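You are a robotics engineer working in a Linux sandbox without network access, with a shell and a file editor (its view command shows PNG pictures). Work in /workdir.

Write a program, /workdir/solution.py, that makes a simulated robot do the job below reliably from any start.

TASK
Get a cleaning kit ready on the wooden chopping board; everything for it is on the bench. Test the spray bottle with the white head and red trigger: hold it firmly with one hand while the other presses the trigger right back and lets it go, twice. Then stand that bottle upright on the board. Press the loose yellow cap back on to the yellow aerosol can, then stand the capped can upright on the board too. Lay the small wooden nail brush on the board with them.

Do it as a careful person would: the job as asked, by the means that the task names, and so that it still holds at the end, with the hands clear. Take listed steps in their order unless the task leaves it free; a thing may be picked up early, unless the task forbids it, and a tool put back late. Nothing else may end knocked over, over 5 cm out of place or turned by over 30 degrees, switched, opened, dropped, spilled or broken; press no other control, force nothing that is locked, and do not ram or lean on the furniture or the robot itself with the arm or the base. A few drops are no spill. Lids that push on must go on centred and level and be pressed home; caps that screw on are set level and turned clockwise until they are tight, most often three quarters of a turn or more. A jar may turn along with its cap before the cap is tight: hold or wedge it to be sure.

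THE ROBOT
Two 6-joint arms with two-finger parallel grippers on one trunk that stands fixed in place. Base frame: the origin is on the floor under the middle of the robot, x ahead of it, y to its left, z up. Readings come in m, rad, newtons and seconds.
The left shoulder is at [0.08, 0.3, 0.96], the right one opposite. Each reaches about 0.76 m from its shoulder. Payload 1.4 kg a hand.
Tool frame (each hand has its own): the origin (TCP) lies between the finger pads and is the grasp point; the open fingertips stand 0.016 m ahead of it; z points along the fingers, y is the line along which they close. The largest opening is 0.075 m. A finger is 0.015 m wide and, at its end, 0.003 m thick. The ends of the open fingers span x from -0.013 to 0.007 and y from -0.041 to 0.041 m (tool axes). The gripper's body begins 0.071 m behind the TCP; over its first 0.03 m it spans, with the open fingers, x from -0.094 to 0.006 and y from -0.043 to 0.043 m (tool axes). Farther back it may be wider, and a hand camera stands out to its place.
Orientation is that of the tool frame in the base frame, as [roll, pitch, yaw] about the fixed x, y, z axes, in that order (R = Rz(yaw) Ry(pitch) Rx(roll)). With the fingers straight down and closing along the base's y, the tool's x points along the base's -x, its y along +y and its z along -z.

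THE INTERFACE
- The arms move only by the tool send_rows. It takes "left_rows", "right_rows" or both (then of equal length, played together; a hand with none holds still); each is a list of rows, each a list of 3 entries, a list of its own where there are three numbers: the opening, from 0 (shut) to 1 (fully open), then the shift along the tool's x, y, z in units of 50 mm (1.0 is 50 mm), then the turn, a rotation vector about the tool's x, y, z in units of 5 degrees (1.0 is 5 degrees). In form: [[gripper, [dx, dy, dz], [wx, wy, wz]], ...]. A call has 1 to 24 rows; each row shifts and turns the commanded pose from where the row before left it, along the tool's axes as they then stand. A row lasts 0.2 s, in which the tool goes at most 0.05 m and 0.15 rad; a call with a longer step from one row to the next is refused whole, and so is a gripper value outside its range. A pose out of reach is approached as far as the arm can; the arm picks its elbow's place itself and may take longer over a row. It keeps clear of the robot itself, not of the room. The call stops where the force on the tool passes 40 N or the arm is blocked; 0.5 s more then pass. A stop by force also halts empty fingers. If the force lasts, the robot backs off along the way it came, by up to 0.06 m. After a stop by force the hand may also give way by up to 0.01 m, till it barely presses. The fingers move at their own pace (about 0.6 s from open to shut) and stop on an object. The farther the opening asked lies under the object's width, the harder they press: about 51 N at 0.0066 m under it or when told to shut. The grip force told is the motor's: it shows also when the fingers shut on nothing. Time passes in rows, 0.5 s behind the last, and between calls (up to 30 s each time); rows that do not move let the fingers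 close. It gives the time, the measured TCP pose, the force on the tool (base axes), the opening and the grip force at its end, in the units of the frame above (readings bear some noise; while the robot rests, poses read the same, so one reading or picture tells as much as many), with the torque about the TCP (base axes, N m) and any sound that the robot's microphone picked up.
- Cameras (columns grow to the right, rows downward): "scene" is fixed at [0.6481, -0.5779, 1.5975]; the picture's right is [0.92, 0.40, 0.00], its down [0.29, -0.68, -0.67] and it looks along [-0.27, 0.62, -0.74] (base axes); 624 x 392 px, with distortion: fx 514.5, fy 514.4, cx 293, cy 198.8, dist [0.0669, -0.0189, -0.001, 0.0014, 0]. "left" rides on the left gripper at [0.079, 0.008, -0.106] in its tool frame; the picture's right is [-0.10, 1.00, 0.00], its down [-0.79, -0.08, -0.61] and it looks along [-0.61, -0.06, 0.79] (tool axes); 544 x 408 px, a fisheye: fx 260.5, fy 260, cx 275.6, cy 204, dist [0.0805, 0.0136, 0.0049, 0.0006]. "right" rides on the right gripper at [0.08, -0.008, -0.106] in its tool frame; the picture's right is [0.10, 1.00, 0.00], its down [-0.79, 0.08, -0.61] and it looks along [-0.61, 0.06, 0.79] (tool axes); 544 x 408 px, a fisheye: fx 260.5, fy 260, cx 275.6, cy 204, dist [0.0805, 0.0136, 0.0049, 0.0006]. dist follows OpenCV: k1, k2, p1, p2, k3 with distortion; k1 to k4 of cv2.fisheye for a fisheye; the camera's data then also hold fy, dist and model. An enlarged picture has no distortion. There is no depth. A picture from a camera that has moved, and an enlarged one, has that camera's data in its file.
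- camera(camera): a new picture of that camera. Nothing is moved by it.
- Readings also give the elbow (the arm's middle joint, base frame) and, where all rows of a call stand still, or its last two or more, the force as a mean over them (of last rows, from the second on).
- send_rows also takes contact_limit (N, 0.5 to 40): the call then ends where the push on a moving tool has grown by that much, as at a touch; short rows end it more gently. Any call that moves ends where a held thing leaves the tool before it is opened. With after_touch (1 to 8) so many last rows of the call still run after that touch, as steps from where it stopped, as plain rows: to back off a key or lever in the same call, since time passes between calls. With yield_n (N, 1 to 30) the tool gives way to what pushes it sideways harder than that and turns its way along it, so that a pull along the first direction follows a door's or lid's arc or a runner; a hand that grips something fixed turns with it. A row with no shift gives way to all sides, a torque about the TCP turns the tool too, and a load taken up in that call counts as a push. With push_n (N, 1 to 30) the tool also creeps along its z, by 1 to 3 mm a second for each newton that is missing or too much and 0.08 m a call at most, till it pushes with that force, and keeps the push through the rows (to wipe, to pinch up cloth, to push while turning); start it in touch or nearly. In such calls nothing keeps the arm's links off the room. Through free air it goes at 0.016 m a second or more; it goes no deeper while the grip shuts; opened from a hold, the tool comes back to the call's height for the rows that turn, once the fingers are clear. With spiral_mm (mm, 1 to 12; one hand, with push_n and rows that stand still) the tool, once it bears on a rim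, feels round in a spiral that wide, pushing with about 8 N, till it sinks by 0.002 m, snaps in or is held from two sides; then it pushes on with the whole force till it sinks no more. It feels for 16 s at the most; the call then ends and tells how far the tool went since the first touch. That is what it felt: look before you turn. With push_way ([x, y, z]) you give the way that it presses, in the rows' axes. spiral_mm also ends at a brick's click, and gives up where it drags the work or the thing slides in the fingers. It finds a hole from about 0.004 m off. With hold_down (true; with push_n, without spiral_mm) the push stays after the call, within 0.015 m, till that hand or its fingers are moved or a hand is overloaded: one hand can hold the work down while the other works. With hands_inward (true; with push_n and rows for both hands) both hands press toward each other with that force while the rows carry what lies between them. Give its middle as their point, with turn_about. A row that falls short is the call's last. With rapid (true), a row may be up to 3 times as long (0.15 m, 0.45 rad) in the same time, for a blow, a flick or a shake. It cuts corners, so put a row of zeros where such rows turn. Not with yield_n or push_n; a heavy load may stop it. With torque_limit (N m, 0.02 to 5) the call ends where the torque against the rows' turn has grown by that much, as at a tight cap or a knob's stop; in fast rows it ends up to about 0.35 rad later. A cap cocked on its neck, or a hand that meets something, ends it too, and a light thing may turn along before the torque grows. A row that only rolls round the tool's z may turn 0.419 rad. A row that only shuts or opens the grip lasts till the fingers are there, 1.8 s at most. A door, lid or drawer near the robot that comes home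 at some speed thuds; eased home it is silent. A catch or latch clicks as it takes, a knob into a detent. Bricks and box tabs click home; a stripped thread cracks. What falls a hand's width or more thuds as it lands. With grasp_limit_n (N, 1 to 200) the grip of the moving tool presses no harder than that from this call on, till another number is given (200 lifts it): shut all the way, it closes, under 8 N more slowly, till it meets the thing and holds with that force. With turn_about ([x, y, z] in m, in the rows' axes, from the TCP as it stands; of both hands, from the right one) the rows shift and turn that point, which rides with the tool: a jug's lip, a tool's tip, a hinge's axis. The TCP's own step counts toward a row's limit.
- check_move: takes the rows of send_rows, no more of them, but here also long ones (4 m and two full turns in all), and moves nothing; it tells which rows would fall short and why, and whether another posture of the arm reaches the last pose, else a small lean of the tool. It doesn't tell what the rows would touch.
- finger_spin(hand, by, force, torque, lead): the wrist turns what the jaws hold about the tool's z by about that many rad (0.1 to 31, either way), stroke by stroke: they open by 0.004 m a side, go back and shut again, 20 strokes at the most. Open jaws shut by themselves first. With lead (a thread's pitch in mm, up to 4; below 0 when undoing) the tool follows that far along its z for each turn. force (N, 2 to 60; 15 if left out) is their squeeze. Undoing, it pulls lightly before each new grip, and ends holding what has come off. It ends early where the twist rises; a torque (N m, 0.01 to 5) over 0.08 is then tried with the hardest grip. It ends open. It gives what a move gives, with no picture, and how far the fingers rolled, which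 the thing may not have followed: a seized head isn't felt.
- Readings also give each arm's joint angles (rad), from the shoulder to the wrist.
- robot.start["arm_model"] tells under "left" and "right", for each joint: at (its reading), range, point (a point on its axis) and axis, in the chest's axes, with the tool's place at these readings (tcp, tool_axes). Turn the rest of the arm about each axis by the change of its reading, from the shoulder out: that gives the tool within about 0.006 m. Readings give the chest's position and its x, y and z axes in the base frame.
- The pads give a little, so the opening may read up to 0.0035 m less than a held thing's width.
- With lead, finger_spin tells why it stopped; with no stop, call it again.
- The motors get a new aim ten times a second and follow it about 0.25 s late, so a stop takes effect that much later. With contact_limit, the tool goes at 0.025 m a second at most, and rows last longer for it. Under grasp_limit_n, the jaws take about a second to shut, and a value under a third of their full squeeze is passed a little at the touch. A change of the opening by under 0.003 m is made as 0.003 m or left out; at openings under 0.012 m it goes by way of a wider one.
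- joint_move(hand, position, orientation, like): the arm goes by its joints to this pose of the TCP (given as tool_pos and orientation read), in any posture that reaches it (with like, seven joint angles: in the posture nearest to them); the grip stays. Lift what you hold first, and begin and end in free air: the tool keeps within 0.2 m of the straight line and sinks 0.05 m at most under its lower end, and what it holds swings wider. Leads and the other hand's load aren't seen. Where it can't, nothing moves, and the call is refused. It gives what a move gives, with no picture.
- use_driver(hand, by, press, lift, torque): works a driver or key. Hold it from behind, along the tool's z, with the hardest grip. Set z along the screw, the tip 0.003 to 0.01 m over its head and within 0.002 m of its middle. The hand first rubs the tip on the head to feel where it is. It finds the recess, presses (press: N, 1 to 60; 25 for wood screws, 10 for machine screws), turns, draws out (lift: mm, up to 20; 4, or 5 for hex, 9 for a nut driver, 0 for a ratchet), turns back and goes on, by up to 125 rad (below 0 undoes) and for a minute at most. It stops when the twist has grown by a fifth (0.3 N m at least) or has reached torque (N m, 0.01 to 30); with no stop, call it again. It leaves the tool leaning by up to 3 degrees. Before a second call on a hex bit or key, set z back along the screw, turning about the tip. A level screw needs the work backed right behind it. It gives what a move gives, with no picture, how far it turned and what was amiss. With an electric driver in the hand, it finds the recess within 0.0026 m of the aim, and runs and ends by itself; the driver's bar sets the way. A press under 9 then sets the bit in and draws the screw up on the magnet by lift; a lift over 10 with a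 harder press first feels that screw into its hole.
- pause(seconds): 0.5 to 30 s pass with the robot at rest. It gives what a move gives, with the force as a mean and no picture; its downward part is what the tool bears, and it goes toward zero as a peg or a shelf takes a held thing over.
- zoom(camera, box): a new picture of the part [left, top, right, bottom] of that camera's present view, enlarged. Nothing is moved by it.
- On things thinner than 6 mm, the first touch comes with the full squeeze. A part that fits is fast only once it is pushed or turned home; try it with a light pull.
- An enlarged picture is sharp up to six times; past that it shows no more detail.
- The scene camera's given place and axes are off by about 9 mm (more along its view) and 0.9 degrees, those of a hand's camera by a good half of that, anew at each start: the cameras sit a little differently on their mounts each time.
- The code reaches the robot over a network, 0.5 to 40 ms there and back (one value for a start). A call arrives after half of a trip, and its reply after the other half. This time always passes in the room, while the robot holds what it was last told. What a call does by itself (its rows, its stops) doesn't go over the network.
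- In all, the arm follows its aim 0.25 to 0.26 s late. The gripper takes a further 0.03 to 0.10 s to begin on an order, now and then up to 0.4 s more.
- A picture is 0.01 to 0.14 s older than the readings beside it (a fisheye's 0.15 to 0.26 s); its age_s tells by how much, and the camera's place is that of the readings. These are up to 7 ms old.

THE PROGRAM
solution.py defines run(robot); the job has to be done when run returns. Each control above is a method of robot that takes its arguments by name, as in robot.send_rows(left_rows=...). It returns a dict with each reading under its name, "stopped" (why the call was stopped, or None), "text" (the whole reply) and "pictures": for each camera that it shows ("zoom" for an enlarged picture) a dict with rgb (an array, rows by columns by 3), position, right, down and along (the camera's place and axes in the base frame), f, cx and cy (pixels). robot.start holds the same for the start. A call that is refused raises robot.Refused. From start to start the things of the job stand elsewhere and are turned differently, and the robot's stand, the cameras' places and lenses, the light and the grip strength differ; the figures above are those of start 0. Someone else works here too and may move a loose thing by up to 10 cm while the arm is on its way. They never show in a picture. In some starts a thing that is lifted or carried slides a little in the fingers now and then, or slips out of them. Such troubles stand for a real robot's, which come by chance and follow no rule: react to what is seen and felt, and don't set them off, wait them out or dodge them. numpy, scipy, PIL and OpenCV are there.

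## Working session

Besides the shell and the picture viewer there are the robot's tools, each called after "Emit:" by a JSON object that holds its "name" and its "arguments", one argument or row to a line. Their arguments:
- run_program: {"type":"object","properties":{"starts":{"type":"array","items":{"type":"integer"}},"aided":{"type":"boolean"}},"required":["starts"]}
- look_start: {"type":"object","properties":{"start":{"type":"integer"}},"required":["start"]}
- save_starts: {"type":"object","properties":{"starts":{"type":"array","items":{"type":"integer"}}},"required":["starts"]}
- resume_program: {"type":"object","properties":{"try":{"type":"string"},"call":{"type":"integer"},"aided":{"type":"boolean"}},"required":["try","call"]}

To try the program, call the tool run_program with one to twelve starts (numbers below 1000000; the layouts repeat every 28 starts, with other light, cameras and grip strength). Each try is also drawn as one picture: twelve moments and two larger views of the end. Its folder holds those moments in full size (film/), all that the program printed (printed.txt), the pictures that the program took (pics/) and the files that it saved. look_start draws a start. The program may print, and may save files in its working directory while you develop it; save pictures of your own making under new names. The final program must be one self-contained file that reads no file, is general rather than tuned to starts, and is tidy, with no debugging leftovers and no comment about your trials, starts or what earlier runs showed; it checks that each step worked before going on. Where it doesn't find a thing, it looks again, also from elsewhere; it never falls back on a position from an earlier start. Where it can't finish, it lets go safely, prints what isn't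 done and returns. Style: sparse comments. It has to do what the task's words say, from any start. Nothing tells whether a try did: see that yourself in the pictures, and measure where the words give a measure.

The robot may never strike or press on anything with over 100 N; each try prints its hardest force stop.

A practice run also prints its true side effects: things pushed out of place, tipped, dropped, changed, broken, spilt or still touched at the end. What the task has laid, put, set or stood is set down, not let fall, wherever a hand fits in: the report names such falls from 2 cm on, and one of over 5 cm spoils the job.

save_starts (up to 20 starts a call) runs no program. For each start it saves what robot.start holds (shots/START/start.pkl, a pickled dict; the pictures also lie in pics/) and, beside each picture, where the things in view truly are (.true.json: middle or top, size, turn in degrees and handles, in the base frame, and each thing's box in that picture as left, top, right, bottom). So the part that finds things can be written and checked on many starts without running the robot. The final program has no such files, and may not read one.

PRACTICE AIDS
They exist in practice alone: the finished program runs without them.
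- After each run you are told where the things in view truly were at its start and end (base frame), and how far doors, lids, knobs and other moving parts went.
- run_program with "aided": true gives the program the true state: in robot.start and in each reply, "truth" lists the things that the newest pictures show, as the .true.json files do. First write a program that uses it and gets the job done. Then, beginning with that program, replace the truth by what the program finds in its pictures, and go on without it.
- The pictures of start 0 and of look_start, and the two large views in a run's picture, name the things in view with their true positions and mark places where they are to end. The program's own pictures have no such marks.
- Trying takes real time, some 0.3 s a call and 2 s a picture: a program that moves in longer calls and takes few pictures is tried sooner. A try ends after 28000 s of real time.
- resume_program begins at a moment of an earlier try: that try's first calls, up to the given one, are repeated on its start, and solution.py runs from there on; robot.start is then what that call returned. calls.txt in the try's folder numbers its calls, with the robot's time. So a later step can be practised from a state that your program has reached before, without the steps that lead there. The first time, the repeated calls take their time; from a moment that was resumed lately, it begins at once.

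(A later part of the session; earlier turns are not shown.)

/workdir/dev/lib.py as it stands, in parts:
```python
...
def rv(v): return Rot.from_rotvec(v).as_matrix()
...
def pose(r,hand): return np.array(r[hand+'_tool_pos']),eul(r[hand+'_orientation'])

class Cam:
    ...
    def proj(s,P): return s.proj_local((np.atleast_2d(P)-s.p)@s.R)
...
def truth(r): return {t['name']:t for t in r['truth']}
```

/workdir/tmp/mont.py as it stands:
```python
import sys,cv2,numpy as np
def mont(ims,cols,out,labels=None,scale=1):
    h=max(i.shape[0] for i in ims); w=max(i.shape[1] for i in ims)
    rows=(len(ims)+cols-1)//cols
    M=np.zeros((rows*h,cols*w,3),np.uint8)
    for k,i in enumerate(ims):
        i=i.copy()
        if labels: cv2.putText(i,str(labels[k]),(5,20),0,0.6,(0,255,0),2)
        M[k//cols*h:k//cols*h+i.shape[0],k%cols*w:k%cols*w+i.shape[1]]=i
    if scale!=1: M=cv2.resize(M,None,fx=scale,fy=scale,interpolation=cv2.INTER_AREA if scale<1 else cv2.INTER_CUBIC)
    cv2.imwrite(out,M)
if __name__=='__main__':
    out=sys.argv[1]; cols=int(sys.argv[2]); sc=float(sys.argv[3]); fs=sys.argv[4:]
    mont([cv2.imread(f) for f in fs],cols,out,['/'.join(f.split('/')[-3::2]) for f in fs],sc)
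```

Emit:
{"name": "run_program", "arguments": {
  "starts": [4,3],
  "aided": true
}}

```text
start 4: the program ran to its end; ended at 62 s after 79 calls; force stops 0; side effects: none; picture: runs/006_start4/film.png
truly, at the start (base frame, m): citrus spray bottle middle [0.579, -0.135, 0.958], turned 0.0 degrees; citrus spray trigger middle [0.563, -0.135, 1.056], turned to -0.0 degrees (shut 0.0, open 19.0); board top [0.551, 0.115, 0.88], turned -90.0 degrees; wood polish can middle [0.478, -0.104, 0.968], turned -109.0 degrees; nail brush middle [0.534, 0.395, 0.875], turned 6.0 degrees; can cap middle [0.493, -0.215, 0.878], turned -90.0 degrees; wooden board middle [0.551, 0.115, 0.869], turned -90.0 degrees; bench left drawer middle [0.612, 0.341, 0.733], slid to 0.0 (shut 0.0, open 0.32); wood polish button middle [0.478, -0.104, 1.086], slid to -0.0 (shut 0.0, open 0.003); wooden spoon middle [0.566, -0.535, 0.866], turned -90.0 degrees; spray head middle [0.591, -0.135, 0.988], turned 0.0 degrees; bench middle drawer middle [0.616, -0.109, 0.733], slid to 0.0 (shut 0.0, open 0.32); lot card middle [0.76, -0.368, 0.858], turned -101.0 degrees; bench right drawer middle [0.62, -0.559, 0.733], slid to 0.0 (shut 0.0, open 0.32); dinner plate middle [0.79, 0.217, 0.87], turned -90.0 degrees
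truly, at the end (base frame, m): citrus spray bottle middle [0.579, -0.135, 0.958], turned 0.0 degrees; citrus spray trigger middle [0.563, -0.135, 1.056], turned to -0.0 degrees (shut 0.0, open 19.0); board top [0.551, 0.115, 0.88], turned -90.0 degrees; wood polish can middle [0.478, -0.104, 0.968], turned -109.0 degrees; nail brush middle [0.534, 0.395, 0.875], turned 6.0 degrees; wood polish button middle [0.478, -0.104, 1.086], slid to -0.0 (shut 0.0, open 0.003); can cap middle [0.493, -0.215, 0.878], turned -90.0 degrees; spray head middle [0.591, -0.135, 0.988], turned 0.0 degrees; wooden board middle [0.551, 0.115, 0.869], turned -90.0 degrees; wooden spoon middle [0.566, -0.535, 0.866], turned -90.0 degrees
truly, parts that move: citrus spray trigger turns from 0 (shut) to 19 (open) degrees: -0 at the start, -0 to -0 on the way, -0 at the end; bench left drawer slides from 0 (shut) to 320 (open) mm: 0 at the start, 0 to 0 on the way, 0 at the end; wood polish button slides from 0 (shut) to 3 (open) mm: -0 at the start, -0 to -0 on the way, -0 at the end; bench middle drawer slides from 0 (shut) to 320 (open) mm: 0 at the start, 0 to 0 on the way, 0 at the end; bench right drawer slides from 0 (shut) to 320 (open) mm: 0 at the start, 0 to 0 on the way, 0 at the end
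 0.0  
t33.2 r at [ 0.3311 -0.2994  1.1596] err mm [ 1.1  0.6 -0.4] deg [-0.1 -0.1  0.1] dq [ 0.003 -0.002  0.005 -0.005 -0.002  0.   ] F [-0.1, -0.3, -3.1] w 0.0382 0.0  
t34.4 r at [ 0.331  -0.2997  1.1597] err mm [ 1.   0.3 -0.3] deg [-0.1 -0.1  0.1] dq [ 0.002 -0.002  0.005 -0.005 -0.002  0.   ] F [-1.6, 1.1, -2.1] w 0.0 40.4  
0.2305541316578419
t35.1 l at [0.3287 0.3002 1.1566] err mm [-1.3  0.2 -3.4] deg [-0.   0.8 -0.2] dq [ 0.002  0.     0.009  0.006 -0.004  0.005] F [0.8, 0.4, 0.2] w 0.0749 0.0  
0.13072304609576624
t37.4 l at [0.3294 0.2    1.1603] err mm [-0.6  0.   0.3] deg [ 0.1 -0.3  0.3] dq [-0.004 -0.009  0.009 -0.005  0.006 -0.004] F [-3.2, 2.2, -6.5] w 0.0749 0.0  
0.1299708630687988
t39.8 l at [0.4188 0.1995 1.1807] err mm [-1.2 -0.5  0.7] deg [-0.  -0.4  0.3] dq [-0.005 -0.017  0.025 -0.015  0.009 -0.008] F [-5.3, 0.4, -8.0] w 0.0749 0.2  
-0.17166469836890408
-1
0.05333987866444723
t43.3 l at [0.5197 0.3995 1.0013] err mm [-0.3 -0.5  1.3] deg [ 0.5 -0.  -0.2] dq [-0.002 -0.004  0.003  0.001  0.008  0.004] F [-8.8, -6.0, -3.9] w 0.0749 0.0  
-1
0.4997936784421486
t45.4 l at [0.4512 0.3987 0.9968] err mm [ 1.2 -1.3 -3.2] deg [-0.6  0.5 -0.7] dq [-0.     0.017 -0.011  0.015 -0.009  0.013] F [6.1, 3.3, 3.1] w 0.0749 0.1  
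0.7463617672006309
t47.7 l at [0.3505 0.3505 1.0015] err mm [0.5 0.5 1.5] deg [-0.3 -0.  -0.4] dq [ 0.008  0.006 -0.01   0.011 -0.013  0.012] F [2.5, 3.3, 2.5] w 0.0749 0.0  
0.3743661798557745
t50.5 l at [0.3489 0.3513 1.0001] err mm [-1.1  1.3  0.1] deg [-0.1 -0.4 -0. ] dq [ 0.007 -0.011  0.011 -0.005 -0.005  0.006] F [-2.0, 0.2, -0.2] w 0.0749 0.0  
0.35041934075864023
t53.2 l at [0.3001 0.2002 1.0256] err mm [ 0.1  0.2 -4.4] deg [-0.   0.9 -0.1] dq [ 0.007  0.009  0.009 -0.001 -0.009  0.006] F [-0.6, 0.7, -4.0] w 0.0749 0.1  
0.49905151008083526
t55.7 l at [0.2971 0.1035 1.0473] err mm [-2.9  3.5 -2.7] deg [ 0.4  0.6 -0.3] dq [ 0.001 -0.011  0.016  0.005 -0.006  0.003] F [-0.4, 4.0, -2.6] w 0.0749 0.1  
-0.22617418241700005
0.2305541316578419
t58.8 l at [0.3304 0.3002 1.1582] err mm [ 0.4  0.2 -1.8] deg [ 0.  -0.1  0.1] dq [ 0.002 -0.009  0.018 -0.01   0.    -0.   ] F [-2.2, -1.0, -7.0] w 0.0749 0.0  
t61.0 l at [0.3303 0.2999 1.1591] err mm [ 0.3 -0.1 -0.9] deg [ 0.  -0.3 -0. ] dq [-0.002 -0.009  0.014 -0.01   0.002 -0.002] F [-0.8, -0.6, -2.5] w 0.0382 0.1  
t62.1 l at [0.3304 0.2999 1.1592] err mm [ 0.4 -0.1 -0.8] deg [ 0.2 -0.1  0.1] dq [-0.003 -0.004  0.007 -0.005  0.005 -0.002] F [-1.4, 0.9, -3.5] w 0.0 39.9

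start 3: the program ran to its end; ended at 63 s after 79 calls; force stops 0; side effects: none; picture: runs/006_start3/film.png
truly, at the start (base frame, m): citrus spray bottle middle [0.636, -0.142, 0.95], turned 5.0 degrees; citrus spray trigger middle [0.62, -0.144, 1.048], turned to -0.0 degrees (shut 0.0, open 19.0); board top [0.555, 0.078, 0.873], turned -97.0 degrees; wood polish can middle [0.53, -0.136, 0.96], turned 135.0 degrees; nail brush middle [0.58, 0.283, 0.868], turned 166.0 degrees; can cap middle [0.558, -0.23, 0.871], turned -85.0 degrees; wooden board middle [0.555, 0.078, 0.862], turned -97.0 degrees; wood polish button middle [0.53, -0.136, 1.079], slid to -0.0 (shut 0.0, open 0.003); bench left drawer middle [0.631, 0.334, 0.726], slid to 0.0 (shut 0.0, open 0.32); spray head middle [0.648, -0.141, 0.98], turned 5.0 degrees; bench middle drawer middle [0.671, -0.114, 0.726], slid to 0.0 (shut 0.0, open 0.32); wooden spoon middle [0.656, -0.542, 0.858], turned -85.0 degrees; dinner plate middle [0.818, 0.225, 0.863], turned -85.0 degrees; bench right drawer middle [0.711, -0.562, 0.726], slid to 0.0 (shut 0.0, open 0.32); lot card middle [0.835, -0.361, 0.851], turned -96.0 degrees
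truly, at the end (base frame, m): citrus spray bottle middle [0.636, -0.142, 0.95], turned 5.0 degrees; citrus spray trigger middle [0.62, -0.144, 1.048], turned to -0.0 degrees (shut 0.0, open 19.0); board top [0.555, 0.078, 0.873], turned -97.0 degrees; wood polish can middle [0.53, -0.136, 0.96], turned 135.0 degrees; nail brush middle [0.58, 0.283, 0.868], turned 166.0 degrees; wood polish button middle [0.53, -0.136, 1.079], slid to -0.0 (shut 0.0, open 0.003); can cap middle [0.558, -0.23, 0.871], turned -85.0 degrees; spray head middle [0.648, -0.141, 0.98], turned 5.0 degrees; wooden board middle [0.555, 0.078, 0.862], turned -97.0 degrees
truly, parts that move: citrus spray trigger turns from 0 (shut) to 19 (open) degrees: -0 at the start, -0 to -0 on the way, -0 at the end; wood polish button slides from 0 (shut) to 3 (open) mm: -0 at the start, -0 to -0 on the way, -0 at the end; bench left drawer slides from 0 (shut) to 320 (open) mm: 0 at the start, 0 to 0 on the way, 0 at the end; bench middle drawer slides from 0 (shut) to 320 (open) mm: 0 at the start, 0 to 0 on the way, 0 at the end; bench right drawer slides from 0 (shut) to 320 (open) mm: 0 at the start, 0 to 0 on the way, 0 at the end
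.4, -2.5] w 0.075 0.1  
t33.1 r at [ 0.3307 -0.3002  1.1595] err mm [ 0.7 -0.2 -0.5] deg [-0.2 -0.1 -0.1] dq [ 0.003 -0.004  0.009 -0.005 -0.007  0.002] F [-1.0, 0.5, -3.3] w 0.038 0.1  
t34.4 r at [ 0.3307 -0.3     1.1595] err mm [ 0.7  0.  -0.5] deg [-0.2 -0.1 -0.1] dq [ 0.005 -0.004  0.009 -0.006 -0.007  0.002] F [0.1, 0.2, -0.9] w 0.0 40.3  
0.2305541316578419
t35.2 l at [0.329  0.2995 1.1556] err mm [-1.  -0.5 -4.4] deg [ 0.2  1.1 -0.1] dq [-0.003  0.001  0.011  0.007  0.003 -0.   ] F [0.0, 0.2, -2.3] w 0.075 0.1  
0.13072304609576624
t37.5 l at [0.3307 0.2006 1.1603] err mm [0.7 0.6 0.3] deg [ 0.  -0.4  0. ] dq [ 0.002 -0.007  0.009 -0.009  0.001  0.003] F [0.4, 1.4, 0.4] w 0.075 0.1  
0.1299708630687988
t40.0 l at [0.4199 0.2001 1.181 ] err mm [-0.1  0.1  1. ] deg [-0.2 -0.2  0.6] dq [-0.001 -0.007  0.006 -0.005  0.003 -0.008] F [-0.4, -0.4, 0.2] w 0.075 0.0  
-0.17166469836890408
-1
0.05333987866444723
t43.6 l at [0.5183 0.4009 1.0031] err mm [-1.7  0.9  3.1] deg [0.6 0.1 0.2] dq [-0.    -0.007 -0.003  0.008  0.012 -0.   ] F [-9.1, -5.9, -3.8] w 0.075 0.0  
-1
0.4997936784421486
t45.7 l at [0.4516 0.3994 0.9979] err mm [ 1.6 -0.6 -2.1] deg [-0.2  0.1 -0.4] dq [-0.002  0.009 -0.004  0.002 -0.     0.004] F [4.0, 4.3, 2.2] w 0.075 0.1  
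0.7463617672006309
t48.0 l at [0.3513 0.3495 1.0012] err mm [ 1.3 -0.5  1.2] deg [-0.2 -0.1 -0.4] dq [ 0.003  0.005 -0.007  0.006 -0.008  0.007] F [3.2, 3.6, 2.7] w 0.075 0.1  
0.3743661798557745
t50.8 l at [0.3492 0.3498 1.0005] err mm [-0.8 -0.2  0.5] deg [-0.1 -0.2 -0. ] dq [ 0.    -0.009  0.006 -0.001 -0.001  0.001] F [-4.8, -0.6, -2.7] w 0.075 0.1  
0.35041934075864023
t53.5 l at [0.3013 0.1995 1.0286] err mm [ 1.3 -0.5 -1.4] deg [ 0.1  0.1 -0.3] dq [-0.     0.004  0.002 -0.004 -0.     0.006] F [3.8, -0.2, 1.3] w 0.075 0.1  
0.49905151008083526
t56.1 l at [0.2985 0.1015 1.0473] err mm [-1.5  1.5 -2.7] deg [ 0.3  0.6 -0.1] dq [ 0.001 -0.001  0.009  0.005 -0.007  0.001] F [-1.7, 3.7, -3.8] w 0.075 0.0  
-0.22617418241700005
0.2305541316578419
t59.2 l at [0.3305 0.3    1.159 ] err mm [ 0.5  0.  -1. ] deg [-0.   0.   0.5] dq [-0.002 -0.004  0.009 -0.005  0.007 -0.009] F [-2.7, -1.2, -8.0] w 0.075 0.0  
t61.4 l at [0.3306 0.3    1.1593] err mm [ 0.6  0.  -0.7] deg [ 0.  -0.1  0.4] dq [-0.002 -0.004  0.007 -0.005  0.007 -0.007] F [-0.3, -1.2, -0.9] w 0.038 0.0  
t62.5 l at [0.3306 0.2998 1.1593] err mm [ 0.6 -0.2 -0.7] deg [ 0.  -0.1  0.3] dq [-0.002 -0.004  0.007 -0.005  0.005 -0.005] F [-0.6, -0.5, -2.4] w 0.0 40.3
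```

```bash
cd /workdir; python3 - <<'E'
import sys,glob,cv2; sys.path.insert(0,'tmp')
from mont import mont
for h,o in (('right','m0'),('left','m1')):
    fs=sorted(glob.glob(f'runs/006_start4/pics/*_{h}.png'))[1:12]+sorted(glob.glob(f'runs/006_start4/pics/*_zoom.png'))[(0 if h=='right' else 5):][:1]
    mont([cv2.imread(f)[::-1,::-1] for f in fs],4,f'tmp/{o}.png',[f.split('/')[-1] for f in fs],.9)
E
```

```text
(no output)
```

View /workdir/tmp/m0.png

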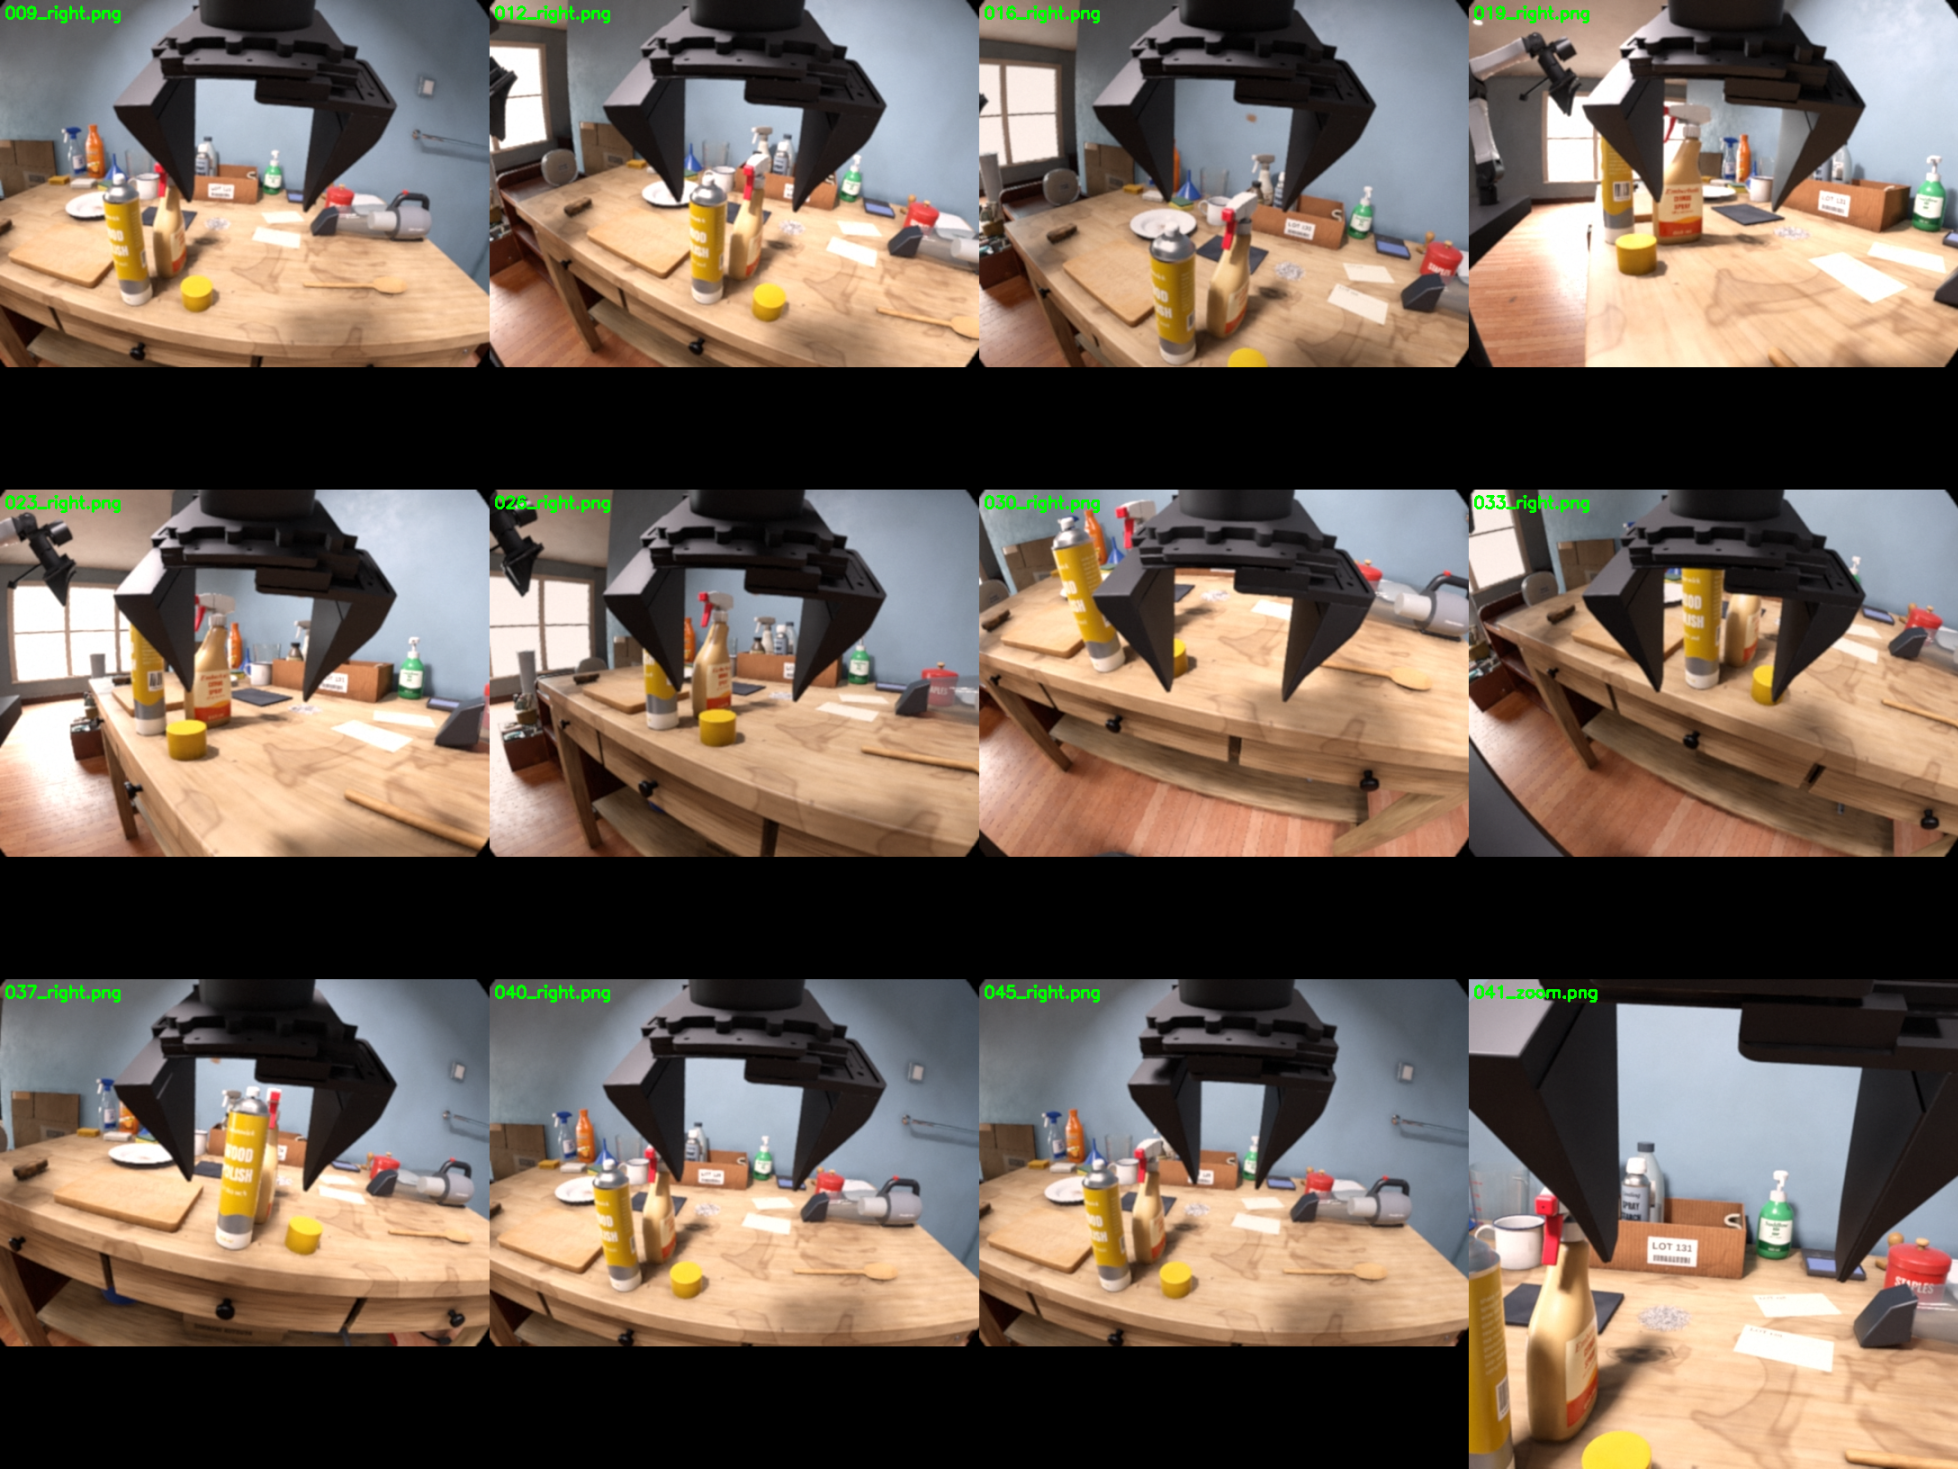

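View /workdir/tmp/m1.png

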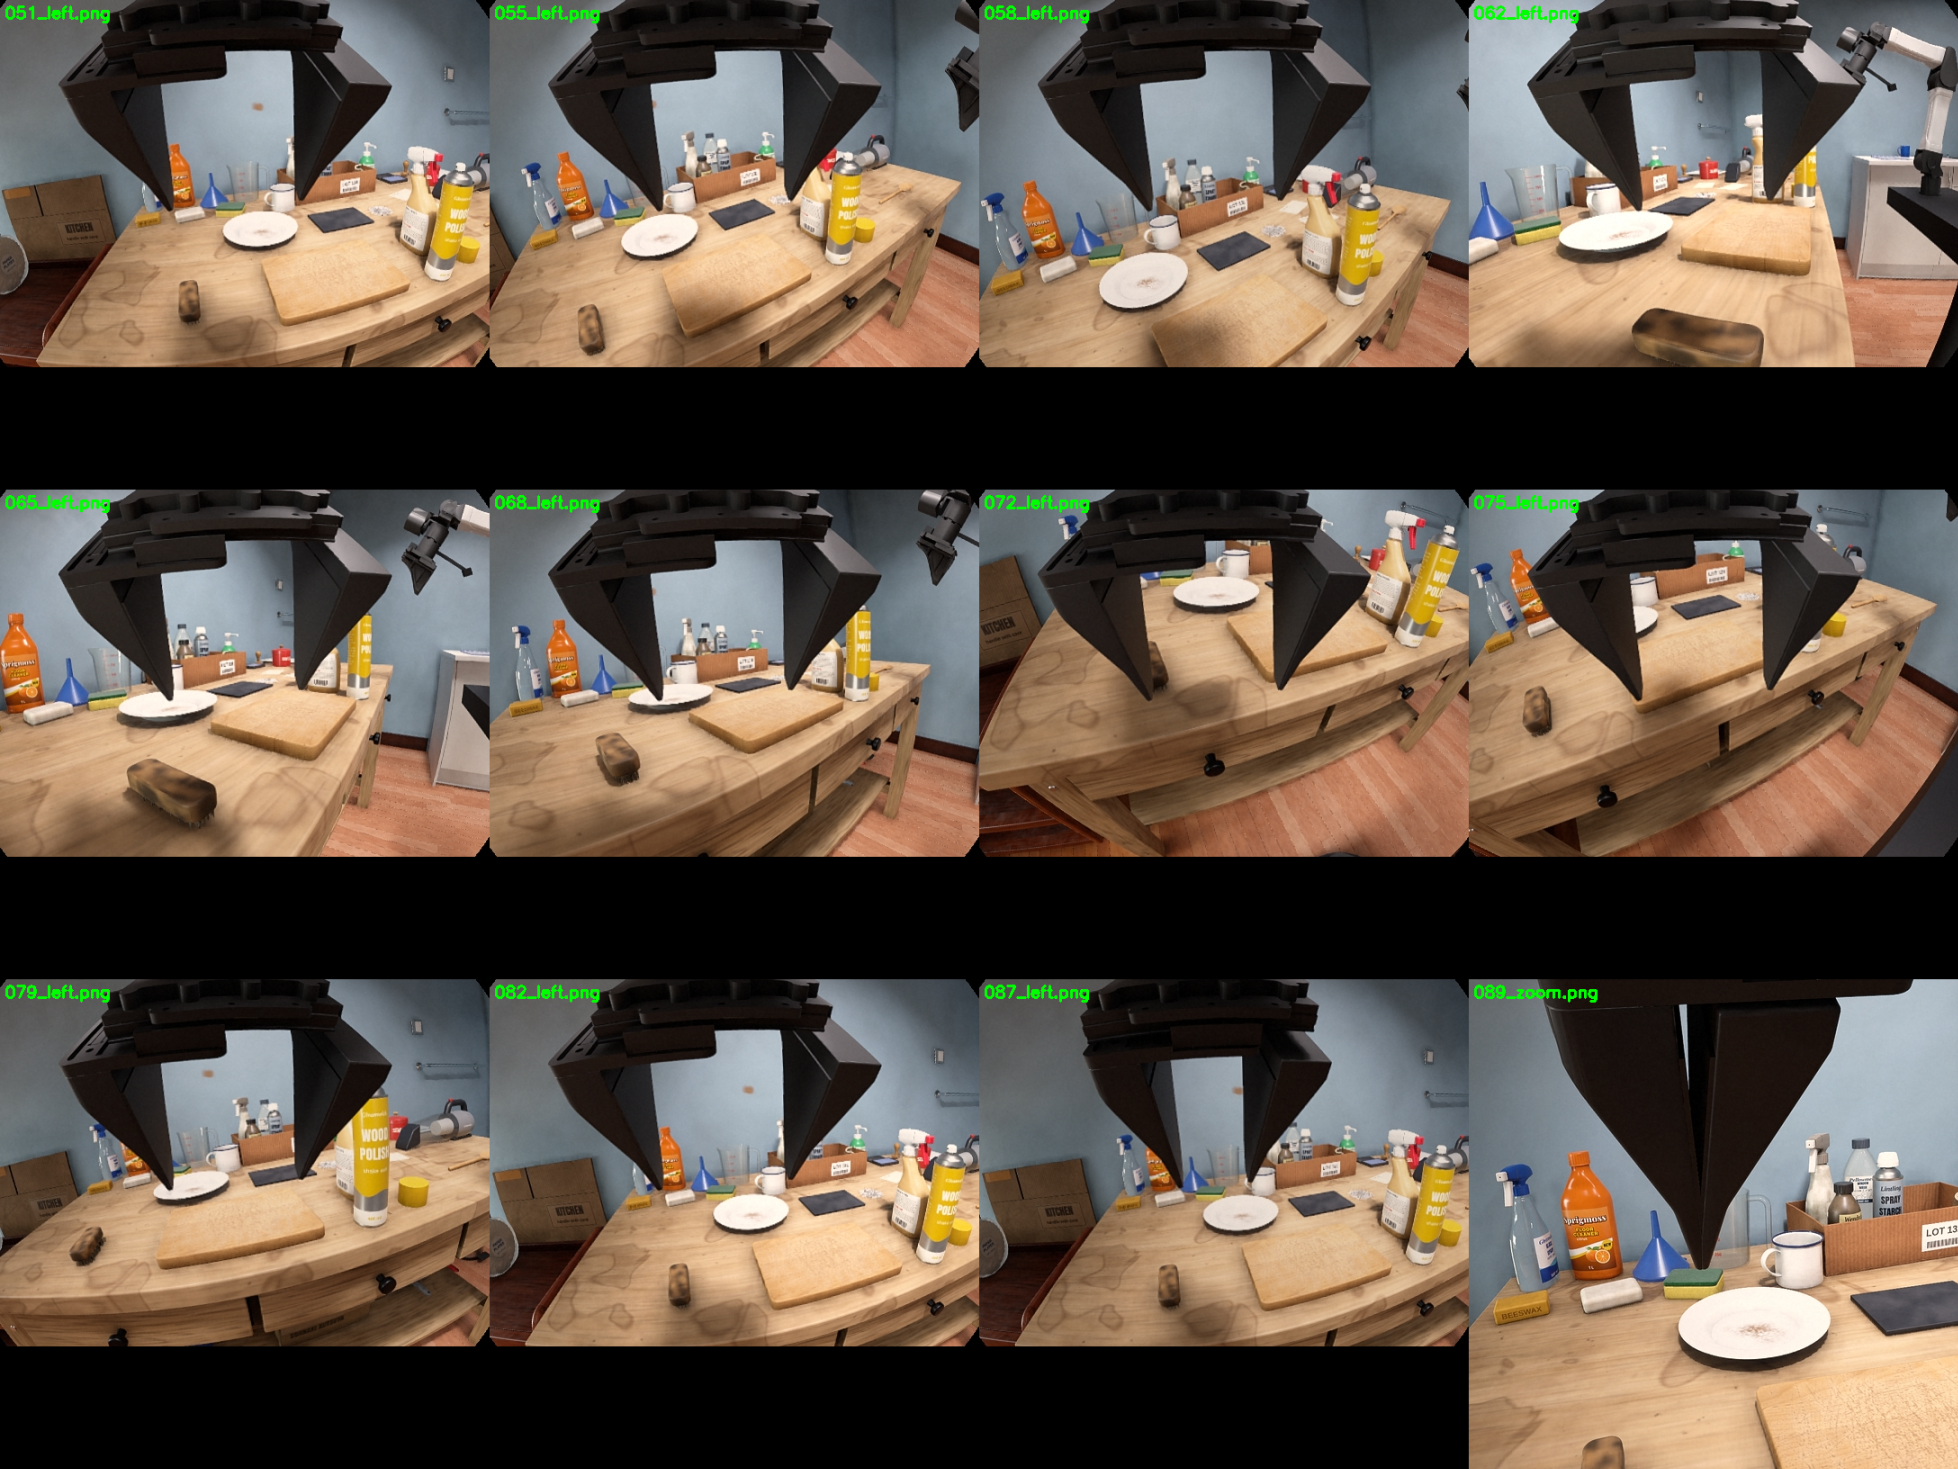

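```bash
cd /workdir; cat > tmp/ov.py <<'E'
import sys; sys.path.insert(0,'/workdir/dev'); sys.path.insert(0,'/workdir/tmp')
from lib import *
from mont import mont
def circ(c,r,z): 
    a=np.linspace(0,2*np.pi,40); return np.c_[c[0]+r*np.cos(a),c[1]+r*np.sin(a),np.full(40,z)]
def rect(t,z):
    s=t['size'];R=rv(Z*np.radians(t['yaw']));c=np.array([[1,1],[1,-1],[-1,-1],[-1,1],[1,1]])*np.array(s[:2])/2
    P=np.vstack([np.linspace(a,b,10) for a,b in zip(c,c[1:])]); return np.c_[P,0*P[:,0]]@R.T+[*t['centre'][:2],z]
def curves(T):
    C=[]
    for n in ('wood polish can','can cap'):
        t=T[n]; z=t['foot_top_z']
        C+=[circ(t['centre'],.028,z[0]),circ(t['centre'],.028,z[1] if n=='can cap' else z[0]+.2)]
    for n in ('wooden board','nail brush','spray head'): C.append(rect(T[n],T[n]['foot_top_z'][1]))
    return C
if __name__=='__main__':
  ims=[]
  for run in ('006_start4','006_start3'):
    L=pickle.load(open(f'runs/{run}/log.pkl','rb')); T=truth(L[0][2]); I=[]
    for n,k,r in L:
        if 'left_tool_pos' in r: last=r
        if n=='camera' and k['camera']!='scene':
            h=k['camera'];c=Cam(r['pictures'][h]); im=c.rgb[:,:,::-1].copy()
            for P in curves(T): cv2.polylines(im,[(c.proj(P)*16).astype(np.int32)],False,(255,0,0),1,16,4)
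            p,R=pose(last,h)
            for s in (-1,1): cv2.circle(im,tuple(c.proj(p+R@[0.005,s*last[h+'_gripper_width']/2,.016])[0].astype(int)),2,(0,0,255),-1)
            I.append(im[::-1,::-1])
            if len(I) in (1,13): print(h,R.T@(c.p-p),(R.T@c.R).T,c.f,c.c,c.dist)
    ims+=[I[i] for i in (1,4,13,16)]
  mont(ims,4,'tmp/m0.png',None,.9)
E
python3 tmp/ov.py
```

```text
right [ 0.078  -0.008  -0.1053] [[ 0.0978  0.9952 -0.0011]
 [-0.7872  0.0767 -0.612 ]
 [-0.6089  0.0607  0.7909]] [260.5 260. ] [275.6 204. ] [0.0805 0.0136 0.0049 0.0006]
left [ 0.079   0.0088 -0.1061] [[-0.0978  0.9952 -0.0015]
 [-0.7878 -0.0783 -0.6109]
 [-0.6081 -0.0586  0.7917]] [260.5 260. ] [275.6 204. ] [0.0805 0.0136 0.0049 0.0006]
right [ 0.0793 -0.0082 -0.107 ] [[ 0.0989  0.9951  0.0009]
 [-0.7881  0.0789 -0.6104]
 [-0.6075  0.0597  0.7921]] [260.5 260. ] [275.6 204. ] [0.0805 0.0136 0.0049 0.0006]
left [ 0.0793  0.009  -0.1057] [[-0.0953  0.9954  0.0027]
 [-0.7879 -0.0738 -0.6114]
 [-0.6084 -0.0604  0.7913]] [260.5 260. ] [275.6 204. ] [0.0805 0.0136 0.0049 0.0006]
```

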